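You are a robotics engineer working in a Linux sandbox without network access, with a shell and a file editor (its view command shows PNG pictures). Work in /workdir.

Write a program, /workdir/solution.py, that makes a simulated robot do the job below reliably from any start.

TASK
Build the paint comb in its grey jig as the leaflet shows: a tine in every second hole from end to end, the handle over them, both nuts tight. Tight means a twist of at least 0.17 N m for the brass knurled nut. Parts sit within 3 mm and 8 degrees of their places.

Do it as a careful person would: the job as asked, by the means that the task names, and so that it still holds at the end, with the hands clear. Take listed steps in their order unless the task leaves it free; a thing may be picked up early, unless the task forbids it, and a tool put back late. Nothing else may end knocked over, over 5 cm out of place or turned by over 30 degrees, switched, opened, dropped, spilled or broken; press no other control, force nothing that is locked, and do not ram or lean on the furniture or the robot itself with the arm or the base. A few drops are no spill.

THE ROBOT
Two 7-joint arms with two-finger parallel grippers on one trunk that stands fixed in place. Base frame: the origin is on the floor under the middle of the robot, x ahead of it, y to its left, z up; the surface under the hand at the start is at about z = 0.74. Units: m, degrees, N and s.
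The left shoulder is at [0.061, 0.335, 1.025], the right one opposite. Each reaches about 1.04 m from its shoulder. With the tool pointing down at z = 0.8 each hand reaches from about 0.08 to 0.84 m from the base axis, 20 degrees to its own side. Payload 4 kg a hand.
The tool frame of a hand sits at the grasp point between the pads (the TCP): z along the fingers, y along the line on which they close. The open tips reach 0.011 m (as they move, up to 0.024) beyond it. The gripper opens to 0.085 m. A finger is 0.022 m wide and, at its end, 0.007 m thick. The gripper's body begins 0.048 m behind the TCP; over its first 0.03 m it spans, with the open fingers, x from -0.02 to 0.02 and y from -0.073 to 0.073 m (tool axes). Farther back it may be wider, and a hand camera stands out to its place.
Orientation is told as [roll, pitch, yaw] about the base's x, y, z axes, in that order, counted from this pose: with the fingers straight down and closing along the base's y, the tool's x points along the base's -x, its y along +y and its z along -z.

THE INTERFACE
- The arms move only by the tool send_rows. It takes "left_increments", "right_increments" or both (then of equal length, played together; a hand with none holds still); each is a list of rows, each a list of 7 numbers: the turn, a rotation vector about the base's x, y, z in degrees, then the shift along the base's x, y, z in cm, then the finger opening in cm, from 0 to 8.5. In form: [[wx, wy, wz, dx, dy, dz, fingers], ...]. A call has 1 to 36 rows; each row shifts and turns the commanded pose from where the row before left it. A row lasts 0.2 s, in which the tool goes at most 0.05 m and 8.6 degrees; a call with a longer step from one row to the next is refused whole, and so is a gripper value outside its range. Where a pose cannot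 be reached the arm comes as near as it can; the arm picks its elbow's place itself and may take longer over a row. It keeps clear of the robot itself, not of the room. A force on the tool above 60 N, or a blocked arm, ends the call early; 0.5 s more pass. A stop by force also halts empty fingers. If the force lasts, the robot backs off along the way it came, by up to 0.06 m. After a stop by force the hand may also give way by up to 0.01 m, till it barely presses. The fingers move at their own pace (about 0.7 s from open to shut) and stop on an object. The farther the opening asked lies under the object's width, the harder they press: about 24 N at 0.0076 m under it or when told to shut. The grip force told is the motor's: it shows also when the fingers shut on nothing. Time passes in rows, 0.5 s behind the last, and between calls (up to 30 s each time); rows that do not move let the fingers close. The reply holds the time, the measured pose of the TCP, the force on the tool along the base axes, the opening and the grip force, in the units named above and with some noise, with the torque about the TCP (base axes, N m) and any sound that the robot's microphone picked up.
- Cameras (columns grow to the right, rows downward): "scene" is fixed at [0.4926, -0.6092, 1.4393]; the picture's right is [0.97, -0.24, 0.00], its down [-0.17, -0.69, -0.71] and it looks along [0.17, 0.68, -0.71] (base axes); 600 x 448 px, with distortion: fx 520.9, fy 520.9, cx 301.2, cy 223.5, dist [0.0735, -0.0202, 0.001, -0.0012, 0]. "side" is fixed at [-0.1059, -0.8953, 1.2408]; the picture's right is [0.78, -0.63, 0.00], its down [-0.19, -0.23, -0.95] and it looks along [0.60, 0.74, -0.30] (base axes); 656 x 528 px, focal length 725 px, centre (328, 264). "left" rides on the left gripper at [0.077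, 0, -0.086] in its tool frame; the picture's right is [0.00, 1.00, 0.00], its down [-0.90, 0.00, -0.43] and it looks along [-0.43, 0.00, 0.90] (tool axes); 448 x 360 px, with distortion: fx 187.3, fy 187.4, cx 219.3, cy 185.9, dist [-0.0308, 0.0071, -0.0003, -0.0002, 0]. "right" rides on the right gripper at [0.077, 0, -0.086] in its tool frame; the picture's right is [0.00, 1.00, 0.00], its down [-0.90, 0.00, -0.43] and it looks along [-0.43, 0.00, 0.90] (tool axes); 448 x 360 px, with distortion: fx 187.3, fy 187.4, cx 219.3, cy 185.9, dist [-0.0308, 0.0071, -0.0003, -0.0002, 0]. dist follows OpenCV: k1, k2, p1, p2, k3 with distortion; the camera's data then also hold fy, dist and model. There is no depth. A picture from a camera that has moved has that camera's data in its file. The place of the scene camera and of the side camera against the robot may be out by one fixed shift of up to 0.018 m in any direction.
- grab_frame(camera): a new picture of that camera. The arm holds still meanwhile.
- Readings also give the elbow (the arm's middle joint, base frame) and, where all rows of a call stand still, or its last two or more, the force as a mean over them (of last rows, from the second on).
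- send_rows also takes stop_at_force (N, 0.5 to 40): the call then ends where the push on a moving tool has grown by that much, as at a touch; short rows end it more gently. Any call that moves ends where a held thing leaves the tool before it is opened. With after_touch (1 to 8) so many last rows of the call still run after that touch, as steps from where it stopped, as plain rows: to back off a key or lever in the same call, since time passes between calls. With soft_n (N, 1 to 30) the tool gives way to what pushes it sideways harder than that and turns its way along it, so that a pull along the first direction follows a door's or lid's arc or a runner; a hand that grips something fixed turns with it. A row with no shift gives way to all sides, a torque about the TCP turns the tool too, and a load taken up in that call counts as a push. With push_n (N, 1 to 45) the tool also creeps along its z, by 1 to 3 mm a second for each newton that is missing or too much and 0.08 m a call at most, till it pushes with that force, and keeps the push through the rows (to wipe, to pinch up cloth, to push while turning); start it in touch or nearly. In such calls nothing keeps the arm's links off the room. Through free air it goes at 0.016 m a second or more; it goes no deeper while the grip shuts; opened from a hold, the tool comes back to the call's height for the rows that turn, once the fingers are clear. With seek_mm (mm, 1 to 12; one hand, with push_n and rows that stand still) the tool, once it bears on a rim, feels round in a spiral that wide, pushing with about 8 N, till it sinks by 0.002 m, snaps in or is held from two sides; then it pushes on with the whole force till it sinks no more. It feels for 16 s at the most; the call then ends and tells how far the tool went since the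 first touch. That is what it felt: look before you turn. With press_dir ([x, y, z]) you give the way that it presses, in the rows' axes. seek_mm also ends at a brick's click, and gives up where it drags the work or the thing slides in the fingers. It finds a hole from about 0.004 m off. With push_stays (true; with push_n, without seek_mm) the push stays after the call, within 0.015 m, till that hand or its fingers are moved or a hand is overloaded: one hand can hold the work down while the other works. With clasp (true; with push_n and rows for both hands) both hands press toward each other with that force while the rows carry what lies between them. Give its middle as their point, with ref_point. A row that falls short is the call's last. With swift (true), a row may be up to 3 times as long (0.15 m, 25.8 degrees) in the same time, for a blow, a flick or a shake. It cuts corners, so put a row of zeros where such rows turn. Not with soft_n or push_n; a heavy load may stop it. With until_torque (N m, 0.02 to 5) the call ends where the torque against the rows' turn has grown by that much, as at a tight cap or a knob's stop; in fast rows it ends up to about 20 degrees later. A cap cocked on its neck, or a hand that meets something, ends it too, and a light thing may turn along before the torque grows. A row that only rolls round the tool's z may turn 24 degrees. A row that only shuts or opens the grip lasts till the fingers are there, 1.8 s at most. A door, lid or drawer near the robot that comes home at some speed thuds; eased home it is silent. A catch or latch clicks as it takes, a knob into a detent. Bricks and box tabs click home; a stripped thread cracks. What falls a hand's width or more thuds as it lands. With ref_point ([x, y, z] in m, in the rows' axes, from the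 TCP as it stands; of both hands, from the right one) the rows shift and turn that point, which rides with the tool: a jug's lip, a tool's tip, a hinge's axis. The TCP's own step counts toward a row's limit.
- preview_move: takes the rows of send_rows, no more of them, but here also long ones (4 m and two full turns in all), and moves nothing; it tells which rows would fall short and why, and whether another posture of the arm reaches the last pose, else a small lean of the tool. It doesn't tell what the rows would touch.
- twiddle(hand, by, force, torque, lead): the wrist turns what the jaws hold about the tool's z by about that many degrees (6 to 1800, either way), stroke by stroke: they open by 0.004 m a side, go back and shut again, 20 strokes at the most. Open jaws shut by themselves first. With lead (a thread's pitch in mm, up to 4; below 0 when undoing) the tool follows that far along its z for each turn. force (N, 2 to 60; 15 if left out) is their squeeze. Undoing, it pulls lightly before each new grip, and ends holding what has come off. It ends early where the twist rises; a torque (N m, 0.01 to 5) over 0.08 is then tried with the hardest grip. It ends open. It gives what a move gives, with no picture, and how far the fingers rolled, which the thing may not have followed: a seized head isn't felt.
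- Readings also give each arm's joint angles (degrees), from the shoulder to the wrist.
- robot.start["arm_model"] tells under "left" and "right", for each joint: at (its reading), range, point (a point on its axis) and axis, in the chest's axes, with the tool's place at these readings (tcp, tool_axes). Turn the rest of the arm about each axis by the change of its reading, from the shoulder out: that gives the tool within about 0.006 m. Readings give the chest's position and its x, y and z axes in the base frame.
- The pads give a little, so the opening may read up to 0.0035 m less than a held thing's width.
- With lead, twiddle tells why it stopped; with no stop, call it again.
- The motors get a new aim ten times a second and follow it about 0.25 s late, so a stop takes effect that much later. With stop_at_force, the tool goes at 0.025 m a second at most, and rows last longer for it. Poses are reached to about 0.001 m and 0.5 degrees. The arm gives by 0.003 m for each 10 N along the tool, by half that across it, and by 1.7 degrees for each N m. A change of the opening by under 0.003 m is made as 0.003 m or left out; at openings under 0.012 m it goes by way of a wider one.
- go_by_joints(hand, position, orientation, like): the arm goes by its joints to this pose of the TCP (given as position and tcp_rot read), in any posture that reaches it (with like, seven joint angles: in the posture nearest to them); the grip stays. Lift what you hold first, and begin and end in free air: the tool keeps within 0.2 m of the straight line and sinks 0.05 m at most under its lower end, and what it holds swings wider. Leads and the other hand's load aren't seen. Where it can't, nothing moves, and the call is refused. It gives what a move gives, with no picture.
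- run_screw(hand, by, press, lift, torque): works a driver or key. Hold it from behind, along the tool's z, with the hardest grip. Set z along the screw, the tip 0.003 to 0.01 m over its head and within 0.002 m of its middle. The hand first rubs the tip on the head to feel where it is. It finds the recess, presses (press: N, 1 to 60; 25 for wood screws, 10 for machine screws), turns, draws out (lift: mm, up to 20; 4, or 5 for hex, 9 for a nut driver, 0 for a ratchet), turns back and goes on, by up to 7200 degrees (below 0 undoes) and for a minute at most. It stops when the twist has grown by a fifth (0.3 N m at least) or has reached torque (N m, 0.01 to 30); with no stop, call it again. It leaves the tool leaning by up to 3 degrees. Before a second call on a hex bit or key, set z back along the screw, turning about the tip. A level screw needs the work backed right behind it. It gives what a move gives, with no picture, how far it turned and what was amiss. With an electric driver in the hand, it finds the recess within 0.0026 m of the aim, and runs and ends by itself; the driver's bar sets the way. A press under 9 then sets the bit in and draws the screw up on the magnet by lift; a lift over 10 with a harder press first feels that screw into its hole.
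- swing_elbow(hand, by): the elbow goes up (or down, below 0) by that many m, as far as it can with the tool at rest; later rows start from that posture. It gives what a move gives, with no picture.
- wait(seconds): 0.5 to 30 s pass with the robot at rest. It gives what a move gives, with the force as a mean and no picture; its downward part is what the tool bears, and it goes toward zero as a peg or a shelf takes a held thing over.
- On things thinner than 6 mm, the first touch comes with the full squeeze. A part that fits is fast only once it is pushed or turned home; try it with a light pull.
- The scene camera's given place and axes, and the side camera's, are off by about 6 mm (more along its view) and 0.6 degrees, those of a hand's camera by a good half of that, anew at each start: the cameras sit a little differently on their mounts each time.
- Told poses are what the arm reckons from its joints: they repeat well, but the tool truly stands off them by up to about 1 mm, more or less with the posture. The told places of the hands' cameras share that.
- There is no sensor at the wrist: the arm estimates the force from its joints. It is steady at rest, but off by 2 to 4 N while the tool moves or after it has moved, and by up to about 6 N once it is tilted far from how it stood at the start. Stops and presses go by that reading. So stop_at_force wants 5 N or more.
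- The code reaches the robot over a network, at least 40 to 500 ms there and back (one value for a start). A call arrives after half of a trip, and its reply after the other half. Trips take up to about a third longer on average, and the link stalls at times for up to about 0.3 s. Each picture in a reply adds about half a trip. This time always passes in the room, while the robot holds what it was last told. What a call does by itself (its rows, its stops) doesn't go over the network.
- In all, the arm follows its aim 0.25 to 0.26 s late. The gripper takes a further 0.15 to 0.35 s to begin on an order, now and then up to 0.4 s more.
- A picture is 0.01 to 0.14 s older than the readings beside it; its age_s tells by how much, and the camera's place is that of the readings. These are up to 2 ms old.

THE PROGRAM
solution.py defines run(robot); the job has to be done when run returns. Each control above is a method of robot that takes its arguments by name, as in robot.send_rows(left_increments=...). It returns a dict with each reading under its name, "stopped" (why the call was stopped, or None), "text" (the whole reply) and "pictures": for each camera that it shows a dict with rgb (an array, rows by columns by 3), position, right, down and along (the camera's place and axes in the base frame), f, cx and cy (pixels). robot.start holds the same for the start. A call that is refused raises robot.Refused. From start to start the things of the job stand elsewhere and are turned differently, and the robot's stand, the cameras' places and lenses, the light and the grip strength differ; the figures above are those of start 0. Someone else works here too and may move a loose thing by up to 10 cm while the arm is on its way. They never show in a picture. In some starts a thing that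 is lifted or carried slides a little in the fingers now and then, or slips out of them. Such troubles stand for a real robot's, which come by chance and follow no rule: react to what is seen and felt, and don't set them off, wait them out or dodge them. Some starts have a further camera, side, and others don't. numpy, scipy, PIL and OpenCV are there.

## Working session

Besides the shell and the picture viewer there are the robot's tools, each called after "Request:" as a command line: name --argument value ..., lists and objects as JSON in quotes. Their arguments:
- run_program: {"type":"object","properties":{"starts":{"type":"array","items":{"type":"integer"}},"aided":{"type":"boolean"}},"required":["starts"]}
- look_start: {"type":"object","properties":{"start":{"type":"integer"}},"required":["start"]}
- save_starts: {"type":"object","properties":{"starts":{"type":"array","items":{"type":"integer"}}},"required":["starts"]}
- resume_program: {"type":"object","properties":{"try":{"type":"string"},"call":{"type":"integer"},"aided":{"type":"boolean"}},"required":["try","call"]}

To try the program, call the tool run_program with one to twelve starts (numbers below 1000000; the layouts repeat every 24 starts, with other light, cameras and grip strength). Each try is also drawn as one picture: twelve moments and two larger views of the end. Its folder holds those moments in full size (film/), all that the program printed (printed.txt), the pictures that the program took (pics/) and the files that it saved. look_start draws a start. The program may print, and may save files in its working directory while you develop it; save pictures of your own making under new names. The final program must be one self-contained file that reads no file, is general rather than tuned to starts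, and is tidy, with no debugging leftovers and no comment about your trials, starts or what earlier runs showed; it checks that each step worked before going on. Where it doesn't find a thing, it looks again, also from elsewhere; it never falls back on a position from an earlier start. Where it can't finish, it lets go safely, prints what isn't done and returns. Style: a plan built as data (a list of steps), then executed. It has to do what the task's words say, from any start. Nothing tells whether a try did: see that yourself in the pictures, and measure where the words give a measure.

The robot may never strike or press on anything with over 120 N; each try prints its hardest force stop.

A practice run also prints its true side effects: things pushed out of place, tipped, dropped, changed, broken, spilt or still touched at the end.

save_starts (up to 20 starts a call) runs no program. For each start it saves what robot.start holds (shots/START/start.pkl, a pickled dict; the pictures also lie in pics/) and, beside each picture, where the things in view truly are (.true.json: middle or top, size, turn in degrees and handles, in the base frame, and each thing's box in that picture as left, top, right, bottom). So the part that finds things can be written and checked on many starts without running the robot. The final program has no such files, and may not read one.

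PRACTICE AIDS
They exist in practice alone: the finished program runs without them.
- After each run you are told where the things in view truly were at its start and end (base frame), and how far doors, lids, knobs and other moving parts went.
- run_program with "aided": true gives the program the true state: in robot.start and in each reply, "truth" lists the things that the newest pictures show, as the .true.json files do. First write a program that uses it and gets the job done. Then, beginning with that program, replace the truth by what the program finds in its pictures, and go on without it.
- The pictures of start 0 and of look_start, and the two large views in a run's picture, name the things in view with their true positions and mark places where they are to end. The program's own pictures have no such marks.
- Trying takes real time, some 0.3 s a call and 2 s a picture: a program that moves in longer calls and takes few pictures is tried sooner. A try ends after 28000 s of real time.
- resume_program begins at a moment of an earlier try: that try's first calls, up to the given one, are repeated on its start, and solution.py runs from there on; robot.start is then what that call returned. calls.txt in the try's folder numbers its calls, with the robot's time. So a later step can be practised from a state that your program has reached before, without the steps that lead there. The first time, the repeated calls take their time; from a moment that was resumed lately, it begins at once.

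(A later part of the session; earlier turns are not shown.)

```bash
cd /workdir && ls && wc -l src/*.py && cat src/a_geo.py && cat build.py
```

```text
build.py
dev
pics
runs
shots
solution.py
src
start0
tmp
  266 src/a_geo.py
  457 src/b_vis.py
  239 src/c_hand.py
  112 src/d_plan.py
  556 src/e_job.py
 1630 total
"""Builds the paint comb in its jig: the bar, five tines, the handle and two nuts.

Poses are 4 x 4 matrices in the base frame, lengths are in metres and angles in degrees.
The frame of a hand sits at the TCP, with z towards the wrist, y along the line on which
the fingers close and x away from the camera. The frame of a thing sits under its middle,
with x along its length; that of a tine sits under its head.
"""
import copy
from dataclasses import dataclass, replace
from functools import lru_cache
from itertools import product
from math import acos, asin, atan2, cos, degrees, hypot, radians, sin, tan

import cv2
import numpy as np
from scipy import fft, ndimage
from scipy.spatial import ConvexHull, cKDTree
from scipy.spatial.transform import Rotation


# ------------------------------------------------------------------ geometry

def frame(position=(0, 0, 0), yaw=0.0, lean=0.0, roll=0.0):
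    """A pose; with a positive lean a hand's fingers point forwards, along its x."""
    (cy, sy), (cl, sl), (cr, sr) = ((cos(radians(angle)), sin(radians(angle))) for angle in (yaw, lean, roll))
    return np.array([[cy * cl, -cy * sl * sr - sy * cr, sy * sr - cy * sl * cr, position[0]],
                     [sy * cl, cy * cr - sy * sl * sr, -sy * sl * cr - cy * sr, position[1]],
                     [sl, cl * sr, cl * cr, position[2]],
                     [0, 0, 0, 1.0]])


def shift(x=0.0, y=0.0, z=0.0):
    return frame((x, y, z))


def raised(pose, height):
    return shift(z=height) @ pose


def angles(pose):
    """Yaw, lean and roll of a pose."""
    return np.degrees([atan2(pose[1, 0], pose[0, 0]), atan2(pose[2, 0], hypot(*pose[:2, 0])), atan2(*pose[2, 1:3])])


def bearing(vector):
    return degrees(atan2(vector[1], vector[0]))


def nudge(step):
    """The small motion given by a shift and a rotation vector in radians."""
    pose = np.eye(4)
    pose[:3, :3] = cv2.Rodrigues(np.array(step[3:], float))[0]
    pose[:3, 3] = step[:3]
    return pose


def inverse(pose):
    return np.linalg.inv(pose)


def apply(pose, points):
    return np.asarray(points, float) @ pose[:3, :3].T + pose[:3, 3]


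def apart(one, other):
    """The level distance between two poses."""
    return float(np.linalg.norm(one[:2, 3] - other[:2, 3]))


def turn_between(one, other):
    return degrees(acos(np.clip((np.sum(one[:3, :3] * other[:3, :3]) - 1) / 2, -1, 1)))


def tilt(pose):
    return degrees(acos(np.clip(pose[2, 2], -1, 1)))


def wrap(angle, period=360.0):
    return (angle + period / 2) % period - period / 2


def leeway(x, y, z, roll=0.0, lean=0.0, yaw=0.0):
    """How far a pose may be out along and about its own axes, in millimetres and degrees."""
    return np.r_[np.array([x, y, z]) / 1000, np.radians([roll, lean, yaw])]


def ramp(value, low, high):
    return np.clip((value - low) / (high - low), 0, 1)


def box(xs, ys, zs):
    return np.array([(x, y, z) for x in xs for y in ys for z in zs], float)


def drum(radius, zs, x=0.0):
    turn = np.linspace(0, 2 * np.pi, 20, endpoint=False)
    return np.array([(x + radius * np.cos(a), radius * np.sin(a), z) for a in turn for z in zs])


def span(half):
    return -half, half


# ------------------------------------------------------------------ the things

TABLE = 0.740
BOARD = TABLE + 0.009
NEAR_EDGE = 0.345             # nothing is laid on the table nearer to the robot than this
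RACK_HEIGHT = 0.050
POCKET_FLOOR = 0.052          # over the table
POCKET_DEPTH = 0.009
BAR_HEIGHT = 0.016
HOLE_PITCH = 0.0175
STUD_PLACES = (-0.094, 0.094)
STUD_HEIGHT = 0.031
SHAFT = 0.048
HEAD_HEIGHT = 0.011
LYING_TILT = 84.5             # of a tine that lies on its head's rim and its tip
LYING_HEIGHT = 0.0068         # of the middle of its head then
PLATE_HEIGHT = 0.019          # of the handle, where the nuts bear
NUT_HEIGHT = 0.011
THREAD_PITCH = 0.001
THREAD_LENGTH = 0.006         # from where a nut first rests down to the handle


@dataclass(frozen=True)
class Grip:
    """A place on a thing for the fingers."""
    centre: tuple
    axis: int                 # the axis of the thing along which they close; on round things any across its z
    width: float
    depth: float              # how far the fingertips go past the centre
    cost: float = 0.0


@dataclass(frozen=True, eq=False)
class Model:
    name: str
    tint: str                 # the colour class of its surface
    solids: tuple             # convex pieces, as their corners
    plan: tuple               # length and width seen from above, and the height of that outline
    levels: tuple             # the heights at which it stands upright, the likeliest first
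    freedom: np.ndarray       # how far it may be from a first guess
    least_score: float
    count: int = 1
    rods: tuple = ()          # thin steel parts, which its silhouette leaves out: x, radius and the ends' heights
    holes: tuple = ()
    bore: float = 0.0
    grips: tuple = ()

    @property
    def is_round(self):
        return self.plan[0] == self.plan[1]

    @property
    def middle(self):
        return np.array([0, 0, max(solid[:, 2].max() for solid in self.solids) / 2])

    def placed(self, pose):
        rods = [drum(radius, heights, x) for x, radius, heights in self.rods]
        return [apply(pose, solid) for solid in (*self.solids, *rods)]

    def moved(self, pose):
        return replace(self, solids=tuple(apply(pose, solid) for solid in self.solids), rods=(),
                       holes=tuple(apply(pose, hole) for hole in self.holes))


JIG = Model("jig", "dark",
            (box(span(0.135), span(0.05), (0, 0.010)),
             *(box((s * 0.0875, s * 0.1158), span(0.0205), (0.010, POCKET_FLOOR + POCKET_DEPTH)) for s in (-1, 1))),
            (0.27, 0.10, 0.010), (TABLE,), leeway(10, 10, 0, 0, 0, 4), 0.6)
BAR = Model("bar", "beech", (box(span(0.11), span(0.014), (0, BAR_HEIGHT)),),
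            (0.22, 0.030, 0.012), (BOARD, TABLE), leeway(10, 10, 5, 0, 1.5, 4), 0.55,
            rods=tuple((x, 0.003, (BAR_HEIGHT, BAR_HEIGHT + STUD_HEIGHT)) for x in STUD_PLACES),
            holes=tuple((k * HOLE_PITCH, 0, BAR_HEIGHT) for k in range(-4, 5)), bore=0.0044,
            grips=tuple(Grip((x, 0, 0.008), axis, width, depth, 400 * abs(x)) for x in (0, -0.03, 0.03, -0.06, 0.06)
                        for axis, width, depth in ((1, 0.028, 0.004), (2, BAR_HEIGHT, 0.001))))
HANDLE = Model("handle", "teal",
               (box(span(0.1098), span(0.0138), (HEAD_HEIGHT, PLATE_HEIGHT)),
                box(span(0.042), span(0.0077), (PLATE_HEIGHT, 0.0442)),
                *(box((s * 0.082, s * 0.1098), span(0.0138), (0, HEAD_HEIGHT)) for s in (-1, 1))),
               (0.22, 0.030, 0.017), (BOARD, TABLE), leeway(10, 10, 5, 0, 2.5, 4), 0.55,
               holes=tuple((x, 0, PLATE_HEIGHT) for x in STUD_PLACES), bore=0.007,
               grips=(Grip((0, 0, 0.0316), 1, 0.018, 0.0086),
                      *(Grip((x, 0, 0.0278), 2, 0.0335, 0.003, 400 * abs(x)) for x in (0, -0.028, 0.028)),
                      *(Grip((x, 0, 0.015), 1, 0.028, 0.004, 40 + 400 * abs(x)) for x in (0, -0.06, 0.06))))
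RACK = Model("rack", "beech", (box(span(0.11), span(0.011), (0, RACK_HEIGHT)),),
             (0.22, 0.030, 0.040), (BOARD,), leeway(10, 10, 0, 0, 0, 4), 0.5)
TINE = Model("tine", "green", (drum(0.0063, (0, HEAD_HEIGHT)),),
             (0.014, 0.014, 0.0055), (BOARD + RACK_HEIGHT, TABLE + POCKET_FLOOR + BAR_HEIGHT), leeway(5, 5, 0), 0.6,
             count=5, rods=((0, 0.002, (-SHAFT, 0)),),
             grips=(Grip((0, 0, 0.0055), 1, 0.013, 0.0038),
                    *(Grip((0, 0, z), 1, 0.004, 0.0045 + z / 15, 150) for z in (-0.02, -0.038))))
NUT = Model("nut", "brass", (drum(0.0123, (0, NUT_HEIGHT)),),
            (0.026, 0.026, 0.0055), (BOARD, TABLE), leeway(5, 5, 0), 0.6, count=2,
            grips=(Grip((0, 0, 0.0055), 1, 0.0245, 0.0035),))


@lru_cache(maxsize=64)
def filling(model):
    """Points that fill a thing."""
    points = []
    for solid in model.placed(np.eye(4)):
        low, high = solid.min(0), solid.max(0)
        inside = box(*(np.linspace(a, b, int((b - a) / 0.008) + 2) for a, b in zip(low, high)))
        if len(solid) > 8:
            out = inside[:, :2] - (low + high)[:2] / 2
            inside[:, :2] -= out * (1 - (high - low)[0] / np.maximum(2 * np.hypot(*out.T), (high - low)[0]))[:, None]
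        points.append(inside)
    return np.vstack(points)


# ------------------------------------------------------------------ the gripper

def fingertip(opening):
    """How far the fingertips reach beyond the TCP."""
    return np.sqrt(0.0568 ** 2 - (opening / 2 - 0.00545) ** 2) - 0.032


def finger_solids(opening):
    """The fingers and their links, as convex pieces in the frame of the hand."""
    tip, half = -fingertip(opening), opening / 2
    solids = [box(span(0.02), span(0.04), (0.055, 0.08))]
    for s in (-1, 1):
        pad = box(span(0.011), (s * half, s * (half + 0.007)), (tip, tip + 0.038))
        back = box(span(0.008), (s * (half + 0.007), s * (half + 0.018)), (tip + 0.014, tip + 0.05))
        joint = box(span(0.0195), (s * (half + 0.003), s * (half + 0.016)), (tip + 0.044, tip + 0.06))
        link = box(span(0.014), (s * (half + 0.016), s * (half + 0.036)), (tip + 0.046, tip + 0.06))
        knuckle = box(span(0.0195), (s * 0.010, s * (0.045 + half / 2)), (0.066, 0.08))
        solids += [np.vstack([pad, back]), np.vstack([joint, link, knuckle])]
    return solids


@lru_cache
def gripper_hulls(opening):
    body = box(span(0.045), span(0.045), (0.08, 0.25))
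    camera = box((-0.105, -0.04), span(0.045), (0.072, 0.125))
    return [(solid, np.unique(ConvexHull(solid).equations.round(6), axis=0))
            for solid in finger_solids(opening) + [body, camera]]


def lowest(solids):
    return min(solid[:, 2].min() for solid in solids)


def underside(hand_pose, opening):
    """The height of the gripper's lowest point."""
    return lowest(apply(hand_pose, solid) for solid, _ in gripper_hulls(opening))


def clearance(hand_pose, opening, points):
    """The distance from the gripper to the nearest of the points, up to a centimetre; those under it do not count."""
    local = apply(inverse(hand_pose), points[points[:, 2] > underside(hand_pose, opening) - 0.001])
    local = local[(abs(local[:, 1]) < 0.09) & (abs(local[:, 0] + 0.03) < 0.085)]
    return min((faces[:, :3] @ local.T + faces[:, 3:]).max(0).min(initial=0.01) for _, faces in gripper_hulls(opening))


@lru_cache(maxsize=None)
def grasp(grip, lean):
    """The pose of a leaning hand, counted from a grip's centre, which lies midway between the pads' edges."""
    slope = max(tan(radians(abs(lean))), 1e-6)
    ahead = (min(grip.depth / slope, 0.022 * hypot(1, slope) - grip.depth * slope) - grip.depth * slope) / 2
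    sign = 1 if lean > 0 else -1
    return frame((-sign * ahead, 0, -grip.depth), lean=lean) @ shift(sign * 0.011, 0, fingertip(grip.width))


"""build.py final | dev [stop=N] [resume=RUN:STEP]"""
import sys,pickle,glob
src=''.join(open(f).read() for f in sorted(glob.glob('/workdir/src/[a-z]_*.py')))
opt=dict(a.split('=') for a in sys.argv[2:])
if sys.argv[1]=='final':
    out=''.join(l for l in src.splitlines(True) if '#DBG' not in l)
else:
    res=None
    if 'resume' in opt:
        r,k=opt['resume'].split(':'); res=pickle.load(open(f'/workdir/runs/{r}/ckpt.pkl','rb'))[int(k)]; print('resume at call',res[1])
    out=src+open('/workdir/dev/dbg.py').read()+f"RESUME={res!r}\nSTOP_AT={opt.get('stop',99)}\n"+(open(opt['extra']).read() if 'extra' in opt else '')
open('/workdir/solution.py','w').write(out); compile(out,'solution.py','exec'); print(len(out.splitlines()),'lines')
```

```bash
cd /workdir && cat src/b_vis.py
```

```text
# ------------------------------------------------------------------ seeing

class View:
    """One picture of a hand's camera, with its colour classes and the part that the hand hides."""

    def __init__(self, picture, hand_pose, opening, mount):
        u, _, vt = np.linalg.svd(np.array([picture["right"], picture["down"], picture["along"]], float).T)
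        self.told = np.eye(4)
        self.told[:3, :3], self.told[:3, 3] = u @ vt, picture["position"]
        self.focal = np.array([picture["f"], picture.get("fy", picture["f"])])
        self.centre = np.array([picture["cx"], picture["cy"]])
        self.dist = np.array(picture.get("dist", np.zeros(5)), float)
        self.remount(mount)
        self.rgb = cv2.GaussianBlur(np.asarray(picture["rgb"], np.float32), (0, 0), 0.6)
        self.open = np.ones(self.rgb.shape[:2], np.float32)
        self.hide([apply(hand_pose, solid) for solid in finger_solids(opening)])
        self.tints = self._classify()
        self.items = remember_view(picture, hand_pose, opening, mount) #DBG

    def remount(self, mount):
        self.camera = self.told @ mount
        self.to_camera = inverse(self.camera)

    def _classify(self):
        """Colour classes from 0 to 1, judged against the grey of the table."""
        shades = np.log(self.rgb + 4) @ np.float32([(1, 0, 1 / 3), (-1, -1, 1 / 3), (0, 1, 1 / 3)])
        red, blue, light = np.moveaxis(shades, 2, 0)
        table = (self.open > 0) & (abs(red) < 0.15) & (abs(blue - 0.05) < 0.14) & (light > 4.5) & (light < 5.45)
        if table.sum() > 500:
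            red, blue, light = np.moveaxis(shades - np.median(shades[table], 0), 2, 0)
        else:
            red, blue, light = red, blue - 0.05, light - 5.0
        plain = ramp(abs(red) + abs(blue - 0.03), 0.30, 0.18)
        yellow = ramp(-blue - 1.6 * red, 0.12, 0.35) * ramp(red, -0.12, -0.02)
        return {"dark": ramp(light, -0.05, -0.55) * plain,
                "beech": ramp(red + 0.35 * blue, 0.085, 0.145) * ramp(red, 0.10, 0.18),
                "teal": ramp(red, -0.08, -0.35) * ramp(blue - 0.3 * red, -0.08, 0.04),
                "green": ramp(red, 0.05, -0.30) * ramp(blue - 0.3 * red, -0.03, -0.12),
                "brass": np.maximum(yellow, ramp(light, 0.33, 0.45) * ramp(red, 0.14, 0.08))}

    def project(self, points):
        local = apply(self.to_camera, points)
        depth = np.maximum(local[..., 2], 0.005)
        x, y = np.clip(local[..., 0] / depth, -9, 9), np.clip(local[..., 1] / depth, -9, 9)
        k1, k2, p1, p2, k3 = self.dist
        r = np.minimum(x * x + y * y, 3.0)
        scale = 1 + r * (k1 + r * (k2 + r * k3))
        return np.stack([x * scale + 2 * p1 * x * y + p2 * (r + 2 * x * x),
                         y * scale + 2 * p2 * x * y + p1 * (r + 2 * y * y)], -1) * self.focal + self.centre

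    def hide(self, solids):
        """Leaves out the parts of the picture that these convex solids cover."""
        for solid in solids:
            hull = cv2.convexHull(np.round(self.project(solid)).astype(np.int32))
            cv2.fillConvexPoly(self.open, hull, 0.0)
            cv2.polylines(self.open, [hull], True, 0.0, 3)

    def without(self, solids, above=0.0):
        view = copy.copy(self)
        view.open = self.open.copy()
        view.hide([solid for solid in solids if solid[:, 2].max() > above])
        return view

    @staticmethod
    def sample(image, pixels):
        pixels = np.asarray(pixels, np.float32)
        flat = pixels.reshape(len(pixels), -1, 2)
        values = cv2.remap(np.asarray(image, np.float32), flat[..., 0], flat[..., 1], cv2.INTER_LINEAR)
        return values.reshape(pixels.shape[:-1] + image.shape[2:])

    def shows(self, pixels):
        return self.sample(self.open, pixels) > 0.99


@dataclass
class Marks:
    """Points of a model, each measured in a view along one direction."""
    view: View
    points: np.ndarray
    directions: np.ndarray
    places: np.ndarray
    spread: float             # pixels
    worth: np.ndarray         # what each mark adds to the proof of the sides, and of the ends

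    def misses(self, pose):
        return (self.view.project(apply(pose, self.points)) * self.directions).sum(1) - self.places

    def agreement(self, pose):
        sides, ends = self.worth[abs(self.misses(pose)) < 1.2].sum(0)
        return min(sides, 1) * (0.4 + 0.6 * min(ends, 1))


def outline(view, model, pose):
    """Points on the model's silhouette and the outward directions there."""
    hulls = []
    for solid in model.solids:
        pixels = view.project(apply(pose, solid))
        order = cv2.convexHull(pixels.astype(np.float32), returnPoints=False).ravel()
        corners, pixels = solid[order], pixels[order]
        sides = np.roll(pixels, -1, 0) - pixels
        lengths = np.linalg.norm(sides, axis=1) + 1e-9
        hulls.append((corners, pixels, np.c_[sides[:, 1], -sides[:, 0]] / lengths[:, None], lengths))
    points, directions = [], []
    for corners, _, normals, lengths in hulls:
        counts = np.clip(np.round(lengths / 2.5), 1, 80).astype(int)
        side = np.repeat(np.arange(len(counts)), counts)
        along = np.concatenate([(np.arange(n) + 0.5) / n for n in counts])[:, None]
        points.append(corners[side] * (1 - along) + np.roll(corners, -1, 0)[side] * along)
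        directions.append(normals[side])
    points, directions = np.vstack(points), np.vstack(directions)
    beyond = view.project(apply(pose, points)) + 0.7 * directions
    free = np.ones(len(points), bool)
    for _, pixels, normals, _ in hulls:
        free &= (beyond @ normals.T - (pixels * normals).sum(1)).max(1) > 0
    return points[free], directions[free]


def profiles(view, model, pose, reach):
    """Looks along lines across the silhouette. Returns its marks, the lines' steps and how edge-like these are."""
    points, directions = outline(view, model, pose)
    pixels = view.project(apply(pose, points))
    steps = np.arange(-reach - 2, reach + 2.1, 0.5)
    lines = pixels[:, None] + steps[None, :, None] * directions[:, None]
    colour, tint, shown = view.sample(view.rgb, lines), view.sample(view.tints[model.tint], lines), view.shows(lines)
    slope = np.linalg.norm(colour[:, 2:] - colour[:, :-2], axis=2)
    crest = (slope / (ndimage.maximum_filter1d(slope, 7) + 1e-6)) ** 2
    sharp = slope / (ndimage.uniform_filter1d(colour[:, 1:-1].mean(2), 13) + 4)
    # beside a dark thing there may be a shadow that is darker still
    if model.tint == "dark":
        leaving = ramp(tint[:, :-8], 0.0, 0.2) * ramp(sharp[:, 3:-3], 0.03, 0.11)
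    else:
        leaving = ramp(tint[:, :-8] - tint[:, 8:], 0.1, 0.5) * ramp(sharp[:, 3:-3], 0.005, 0.04)
    shown = shown[:, :-8] & shown[:, 8:]
    merit = np.where(shown, crest[:, 3:-3] * leaving, 0.25)
    in_view = shown[:, shown.shape[1] // 2]
    lengthwise = view.project(apply(pose, points + (0.001, 0, 0))) - pixels
    at_end = abs((lengthwise * directions).sum(1)) > 0.6 * np.linalg.norm(lengthwise, axis=1)
    groups = np.c_[~at_end, at_end] | model.is_round
    worth = groups / np.maximum(groups[in_view].sum(0), np.maximum(groups.sum(0) * (0.4, 0.25), 1))
    return Marks(view, points, directions, (pixels * directions).sum(1), 0.5, worth), steps[4:-4], merit


def edge_marks(view, model, pose, reach):
    """Finds the model's silhouette within reach pixels of where the pose puts it."""
    marks, steps, merit = profiles(view, model, pose, reach + 1)
    best = (merit * np.exp(-0.5 * (steps / (reach + 0.5)) ** 2))[:, 2:-2].argmax(1)
    window = best[:, None] + np.arange(5)
    peak = np.take_along_axis(merit, window, 1)
    weights = np.maximum(peak - 0.4 * peak.max(1, keepdims=True), 0) + 1e-9
    found = peak[:, 2] > 0.35
    places = marks.places + (weights * steps[window]).sum(1) / weights.sum(1)
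    worth = marks.worth[found]
    if model.is_round:
        worth[:, 1] = 1 / max(found.sum(), 1)
    return Marks(view, marks.points[found], marks.directions[found], places[found], marks.spread, worth)


def hole_marks(view, model, pose, reach):
    """Finds the model's holes, as colourless spots, within reach pixels of where the pose puts them."""
    points, places, expected = [], [], 0
    for hole in model.holes:
        centre = apply(pose, hole)
        pixel = view.project(centre)
        radius = view.focal[0] * model.bore / 2 / max(apply(view.to_camera, centre)[2], 0.05)
        size = int(reach + 1.7 * radius + 3)
        grid = np.dstack(np.meshgrid(np.arange(-size, size + 1), np.arange(-size, size + 1))) + np.round(pixel)
        distance = np.linalg.norm(grid - pixel, axis=2)
        if radius < 1.4 or not view.shows(grid)[distance < radius + 2].all():
            continue
        expected += 1
        colour = view.sample(view.rgb, grid) @ np.float32((-1, 1, 0) if model.tint == "teal" else (1, 0, -1))
        palest = np.where(distance <= reach, cv2.GaussianBlur(colour, (0, 0), 0.6 * radius), np.inf).argmin()
        spot = grid.reshape(-1, 2)[palest]
        for _ in range(2):
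            distance = np.linalg.norm(grid - spot, axis=2)
            core, ring = distance < 1.2 * radius + 1.2, abs(distance - 1.3 * radius - 2) < 1
            around = np.median(colour[ring])
            depth = around - colour[core].min()
            weights = ramp(around - colour, 0.25 * depth, 0.6 * depth + 1e-6) * core + 1e-9
            spot = (weights[..., None] * grid).sum((0, 1)) / weights.sum()
        if depth > 0.15 * around > 0 and np.percentile(colour[ring], 15) > around - 0.6 * depth:
            points += [hole, hole]
            places += list(spot)
    return Marks(view, np.reshape(points, (-1, 3)), np.tile(np.eye(2), (len(points) // 2, 1)), np.array(places),
                 0.15, np.full((len(points), 2), 0.5 / max(expected, 1)))


def gradient(misses, freedom, step):
    """How the misses change when each part of a step changes by as much as it is free to."""
    error = misses(step)
    return np.array([misses(step + 0.01 * change) - error for change in np.diag(freedom)[freedom > 0]]).T / 0.01


def solve(misses, freedom, step):
    """Improves a step by robust least squares; each of its parts is expected to lie within its freedom."""
    free, slopes = freedom > 0, gradient(misses, freedom, step)
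    scaled = step[free] / freedom[free]
    error = misses(step) - slopes @ scaled
    for tolerance in (8, 4, 2, 2, 2):
        weights = 1 / (1 + ((error + slopes @ scaled) / tolerance) ** 2)
        scaled = -np.linalg.solve(slopes.T @ (weights[:, None] * slopes) + np.eye(free.sum()),
                                  slopes.T @ (weights * error))
    step = np.zeros(len(step))
    step[free] = scaled * freedom[free]
    return step


def consensus(sights, guess, freedom):
    """The step from a guess that puts most of the silhouettes on edges. A sight is a view and a model."""
    reach, slopes, merits = 24, [], []
    for view, model in sights:
        marks, _, merit = profiles(view, model, guess, reach)
        slopes.append(gradient(lambda step: marks.misses(guess @ nudge(step)), freedom, np.zeros(6)))
        merits.append(merit * (marks.worth @ (0.6, 0.4))[:, None] / len(sights))
    slopes, merits = np.vstack(slopes).astype(np.float32), np.vstack(merits)
    scatter = np.random.default_rng(0).normal(size=(2400, slopes.shape[1])).astype(np.float32)
    best, rows = 0 * scatter[:1], np.arange(len(slopes))
    for scale in (1, 0.3, 0.1, 0.04):
        blur = np.clip(0.4 * scale * np.linalg.norm(slopes, axis=1).mean(), 1, 6)
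        trials = np.vstack([best, np.resize(best, scatter.shape) + scale * scatter])
        columns = np.clip(2 * (trials @ slopes.T + reach) + 0.5, 0, 4 * reach).astype(np.intp)
        scores = ndimage.gaussian_filter1d(merits, blur)[rows, columns].sum(1) * np.hypot(1, blur / 2)
        best = trials[np.argsort(0.01 * (trials ** 2).sum(1) - scores)[:int(60 * scale) + 4]]
    step = np.zeros(6)
    step[freedom > 0] = best[0] * freedom[freedom > 0]
    return step


def polish(sights, guess, freedom, step, finder, reaches):
    """Draws a step from a guess onto marks. Returns the step and how well it agrees, from 0 to 1."""
    for reach in reaches:
        found = [finder(view, model, guess @ nudge(step), reach) for view, model in sights]
        step = solve(lambda trial: np.concatenate([marks.misses(guess @ nudge(trial)) / marks.spread for marks in found]),
                     freedom, step)
    return step, np.mean([marks.agreement(guess @ nudge(step)) for marks in found])


def fit(sights, guess, freedom):
    """Fits a thing by its silhouette and then, more finely, by its holes. Returns its pose and a score up to 1."""
    sights = [(view, model) for view, model in sights
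              if view.shows(view.project(apply(guess, filling(model)))).mean() > 0.1]
    if not sights:
        return guess, 0.0
    step, score = polish(sights, guess, freedom, consensus(sights, guess, freedom), edge_marks, (2, 1.5))
    pose = guess @ nudge(step)
    drilled = [(view, model) for view, model in sights if model.holes]
    if drilled and score > 0.2:
        step, agreement = polish(drilled, pose, freedom / 4, np.zeros(6), hole_marks, (3, 2))
        if agreement > 0.6:
            return pose @ nudge(step), score + 0.3 * (1 - score)
    return pose, score


def refit(view, model, guess, freedom):
    return fit([(view, model)], guess, freedom)


def recheck(view, model, pose, freedom):
    """Fits a thing again, however it lies, with a freedom that is counted from the level."""
    level = frame(pose[:3, 3], angles(pose)[0])
    lie = inverse(level) @ pose
    found, score = refit(view, model.moved(lie), level, freedom)
    return found @ lie, score


def candidates(view, model, level, around, radius):
    """Level poses, best first, where the model's plan covers a patch of its own colour."""
    length, width, height = model.plan
    cell = 0.003 if length > 0.1 else 0.0015
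    count = fft.next_fast_len(int((2 * radius + length + 0.03) / cell))
    axis = (np.arange(count) - count // 2) * cell
    x, y = np.meshgrid(axis, axis)
    pixels = view.project(np.dstack([x + around[0], y + around[1], np.full(x.shape, level + height)]))
    evidence = (view.sample(view.tints[model.tint], pixels) - 0.4) * view.shows(pixels)
    spectrum = fft.rfft2(evidence.astype(np.float32))
    best, yaws = np.full(x.shape, -1.0), np.zeros(x.shape)
    for yaw in np.arange(0, 180, 4) if length > width else [0]:
        c, s = np.cos(np.radians(yaw)), np.sin(np.radians(yaw))
        outside = (np.maximum(abs(c * x + s * y) - length / 2, abs(c * y - s * x) - width / 2)
                   if length > width else np.hypot(x, y) - width / 2)
        inner, band = outside < 0, (outside > 0.003) & (outside < 0.003 + min(0.012, width / 2))
        kernel = fft.ifftshift(inner / inner.sum() - band / band.sum()).astype(np.float32)
        score = fft.irfft2(spectrum * fft.rfft2(kernel), x.shape)
        yaws[score > best] = yaw
        best = np.maximum(best, score)
    best[np.hypot(x, y) > radius] = -1
    poses = []
    while len(poses) < model.count + 2 and best.max() > 0.25:
        k = np.unravel_index(best.argmax(), best.shape)
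        poses.append(frame((x[k] + around[0], y[k] + around[1], level), yaws[k]))
        best[np.hypot(x - x[k], y - y[k]) < max(0.015, length / 3)] = -1
    return poses


def distinct(model, fits):
    """Of poses with their scores, the good ones that are not the same thing again, the surest first."""
    poses = []
    for pose, score in sorted(fits, key=lambda entry: -entry[1]):
        if score > model.least_score and all(apart(pose, other) > model.plan[1] * 0.7 for other in poses):
            poses.append(pose)
    return poses[:model.count]


def find(view, model, around, radius):
    """The poses of the upright things of this kind that one view shows within a radius of a pose."""
    fits = [refit(view, model, guess, model.freedom)
            for guess in candidates(view, model, model.levels[0], around[:2, 3], radius)]
    trace("find", model.name, [(brief(p), round(q, 2)) for p, q in fits if q > 0.3]) #DBG
    view.items += [(model, p, "%.2f" % q) for p, q in fits] #DBG
    return distinct(model, fits)


def rod_evidence(views, starts, ends, radius):
    """How much each of these lines looks like a thin steel rod, from 0 to 1."""
    points = starts[:, None] + np.linspace(0.1, 0.95, 12)[:, None] * (ends - starts)[:, None]
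    total, count = 0.0, 5.0
    for view in views:
        pixels = view.project(points)
        along = pixels[:, -1] - pixels[:, 0]
        length = np.linalg.norm(along, axis=1, keepdims=True) + 1e-6
        half = view.focal[0] * radius / np.maximum(apply(view.to_camera, points)[..., 2:], 0.05)
        across = half * (-1, -0.45, 0, 0.45, 1) + (-1.8, 0, 0, 0, 1.8)
        lines = pixels[:, :, None] + across[..., None] * (along[:, ::-1] * (1, -1) / length)[:, None, None]
        shades = view.sample(view.rgb, lines) @ np.float32([(1 / 3, 1), (1 / 3, 0), (1 / 3, -1)])
        inner, outer = shades[:, :, 1:-1], shades[:, :, (0, -1)]
        brighter, darker = inner.max(2) - outer.max(2), outer.min(2) - inner.min(2)
        excess = np.maximum(brighter[..., 0], 0) + np.maximum(darker, 0).sum(2)
        shown = view.shows(pixels) & (length > 5 * half[:, 0])
        total = total + (ramp(excess / (outer[..., 0].mean(2) + 20), 0.02, 0.25) * shown).sum(1)
        count = count + shown.sum(1)
    return total / count


def carve(views, model, around, radius, solids):
    """Lumps of the model's colour that the views agree on, each as its middle and its longest direction."""
    cell = 0.003 if model.is_round else 0.005
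    axis = np.arange(-radius, radius, cell)
    grid = np.stack(np.meshgrid(axis + around[0, 3], axis + around[1, 3], np.arange(TABLE + 0.003, 0.89, cell)), -1)
    votes = 0
    for view in views:
        tinted = ramp(view.tints[model.tint], 0.2, 0.6)
        votes = votes + view.sample(tinted * view.open - 0.7 * (1 - tinted) * view.without(solids).open, view.project(grid))
    labels, _ = ndimage.label(votes > 1.2)
    lumps = []
    for number, part in enumerate(ndimage.find_objects(labels), 1):
        inside = labels[part] == number
        points, weights = grid[part][inside], (votes[part][inside] - 1) ** 2
        if 0.02 < len(points) * cell ** 3 / np.prod(np.ptp(np.vstack(model.solids), axis=0)) < 12:
            direction = np.linalg.eigh(np.cov(points.T, aweights=weights))[1][:, -1]
            lumps.append((weights.sum(), np.average(points, 0, weights), direction))
    return [lump[1:] for lump in sorted(lumps, key=lambda lump: -lump[0])[:model.count + 3]]


def fit_upright(views, model, middle):
    """Fits a round thing that stands upright about there; it is set on its level if that is near."""
    sights = [(view, model) for view in views]
    pose, score = fit(sights, frame(middle - model.middle), leeway(3, 3, 4))
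    level = min(model.levels, key=lambda level: abs(level - pose[2, 3]))
    if abs(level - pose[2, 3]) < 0.003:
        return fit(sights, raised(pose, level - pose[2, 3]), leeway(2, 2, 0))
    return pose, score


def fit_tine(views, middle, _):
    """Fits a tine by its head and, unless it hangs in a hole, by its shaft."""
    def shaft(yaws, leans):
        poses = np.array([frame(middle, yaw, lean) for yaw in yaws for lean in leans])
        poses = poses[middle[2] - poses[:, 2, 2] * (SHAFT + TINE.middle[2]) > TABLE - 0.004]
        evidence = rod_evidence(views, middle - poses[:, :3, 2] * 0.008, middle - poses[:, :3, 2] * (SHAFT + 0.004), 0.002)
        return poses[evidence.argmax()] @ shift(*-TINE.middle), evidence.max()

    upright, score = fit_upright(views, TINE, middle)
    middle = apply(upright, TINE.middle)
    pose, evidence = shaft(range(0, 360, 4), range(0, 181, 4))
    if middle[2] > TINE.levels[0] and (evidence < 0.5 or tilt(pose) < 15):
        return upright, score
    for spread in (6, 3):
        pose, score = fit([(view, TINE) for view in views], pose, leeway(2, 2, 2))
        middle = apply(pose, TINE.middle)
        steps = np.linspace(-spread, spread, 13)
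        pose, evidence = shaft(bearing(-pose[:3, 2]) + steps, tilt(pose) + 2 * steps)
    trace("shaft", brief(pose), round(tilt(pose), 1), round(middle[2] * 1000, 1), round(score, 2), round(evidence, 2)) #DBG
    level = min((TABLE, BOARD), key=lambda level: abs(level + LYING_HEIGHT - middle[2]))
    if abs(level + LYING_HEIGHT - middle[2]) < 0.003:
        lean = LYING_TILT if abs(tilt(pose) - LYING_TILT) < 7 else tilt(pose)
        pose = frame((*middle[:2], level + LYING_HEIGHT), bearing(-pose[:3, 2]), lean) @ shift(*-TINE.middle)
    return pose, np.sqrt(score * ramp(evidence, 0.1, 0.5))


def fit_nut(views, middle, _):
    """Fits a nut that lies flat or else stands on its rim or leans."""
    pose, score = fit_upright(views, NUT, middle)
    if score > 0.7:
        return pose, score
    guesses = [frame(middle, yaw, lean) @ shift(*-NUT.middle) for lean in (30, 80) for yaw in range(0, 360, 45)]
    other, agreement = max((fit([(view, NUT) for view in views], guess, leeway(3, 3, 3, 12, 12)) for guess in guesses),
                           key=lambda entry: entry[1])
    return (other, agreement - 0.1) if agreement - 0.1 > score else (pose, score)


def fit_long(views, model, middle, direction):
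    """Fits a long thing, trying each way in which it may be rolled about its length."""
    sights = [(view, model) for view in views]
    if model is RACK:
        return fit(sights, frame((*middle[:2], BOARD), bearing(direction)), model.freedom)
    fits = []
    for roll in (0, 90, -90, 30, -30, 60, -60, 120, -120, 150, -150, 180):
        guess = frame(middle, bearing(direction), degrees(asin(direction[2])), roll) @ shift(*-model.middle * 0.8)
        pose, score = fit(sights, guess, leeway(15, 5, 5, 10 if roll else 0, 3, 2))
        if score > 0.2:
            pose, score = fit(sights, pose, leeway(6, 2, 2, 5 if roll else 0, 1, 1))
        if model.rods:
            ends = np.array([apply(pose, [(x, 0, z) for z in heights]) for x, _, heights in model.rods])
            score *= 0.6 + 0.4 * ramp(rod_evidence(views, ends[:, 0], ends[:, 1], 0.003).mean(), 0.1, 0.6)
        fits.append((pose, score if roll else score + 0.1 * score))
        if fits[0][1] > 0.85:
            break
    return max(fits, key=lambda entry: entry[1])


def locate(views, model, around, radius, known):
    """Poses and scores of things of this kind, however they lie, that several views show among known things."""
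    solids = [solid for other, pose in known for solid in other.placed(pose)]
    alike = [solid for other, pose in known if other.tint == model.tint for solid in other.placed(pose)[:len(other.solids)]]
    views = [view.without(alike) for view in views]
    fits = []
    for middle, direction in carve(views, model, around, radius, solids):
        clear = [view.without(solids, above=middle[2] + 0.015) for view in views]
        fits.append(fit_tine(clear, middle, direction) if model is TINE else fit_nut(clear, middle, direction)
                    if model is NUT else fit_long(clear, model, middle, direction))
    trace("locate", model.name, [(brief(p), round(q, 2)) for p, q in fits]) #DBG
    for view in views: view.items += [(model, p, "%.2f" % q) for p, q in fits] #DBG
    return fits


def adjust_mount(things, freedom, points, sightings):
    """Finds how a camera truly sits on its hand from things that it saw from several sides.

    A sighting is a view, a thing's number and the pixels of these points of it.
    Returns the mount, the things as they were found and the typical miss in pixels.
    """
    def placed(step):
        return [thing @ nudge(part) for thing, part in zip(things, step[6:].reshape(-1, 6))]

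    def misses(step):
        poses = placed(step)
        for view in {view for view, _, _ in sightings}:
            view.remount(nudge(step[:6]))
        return np.ravel([view.project(apply(poses[k], points)) - pixels for view, k, pixels in sightings])

    freedom = np.r_[leeway(3, 3, 6, 0.4, 0.4, 0.4), np.tile(freedom, len(things))]
    step = np.zeros(len(freedom))
    for _ in range(4):
        step = solve(lambda trial: misses(trial) / 0.3, freedom, step)
    return nudge(step[:6]), placed(step), float(np.percentile(abs(misses(step)), 80))
```

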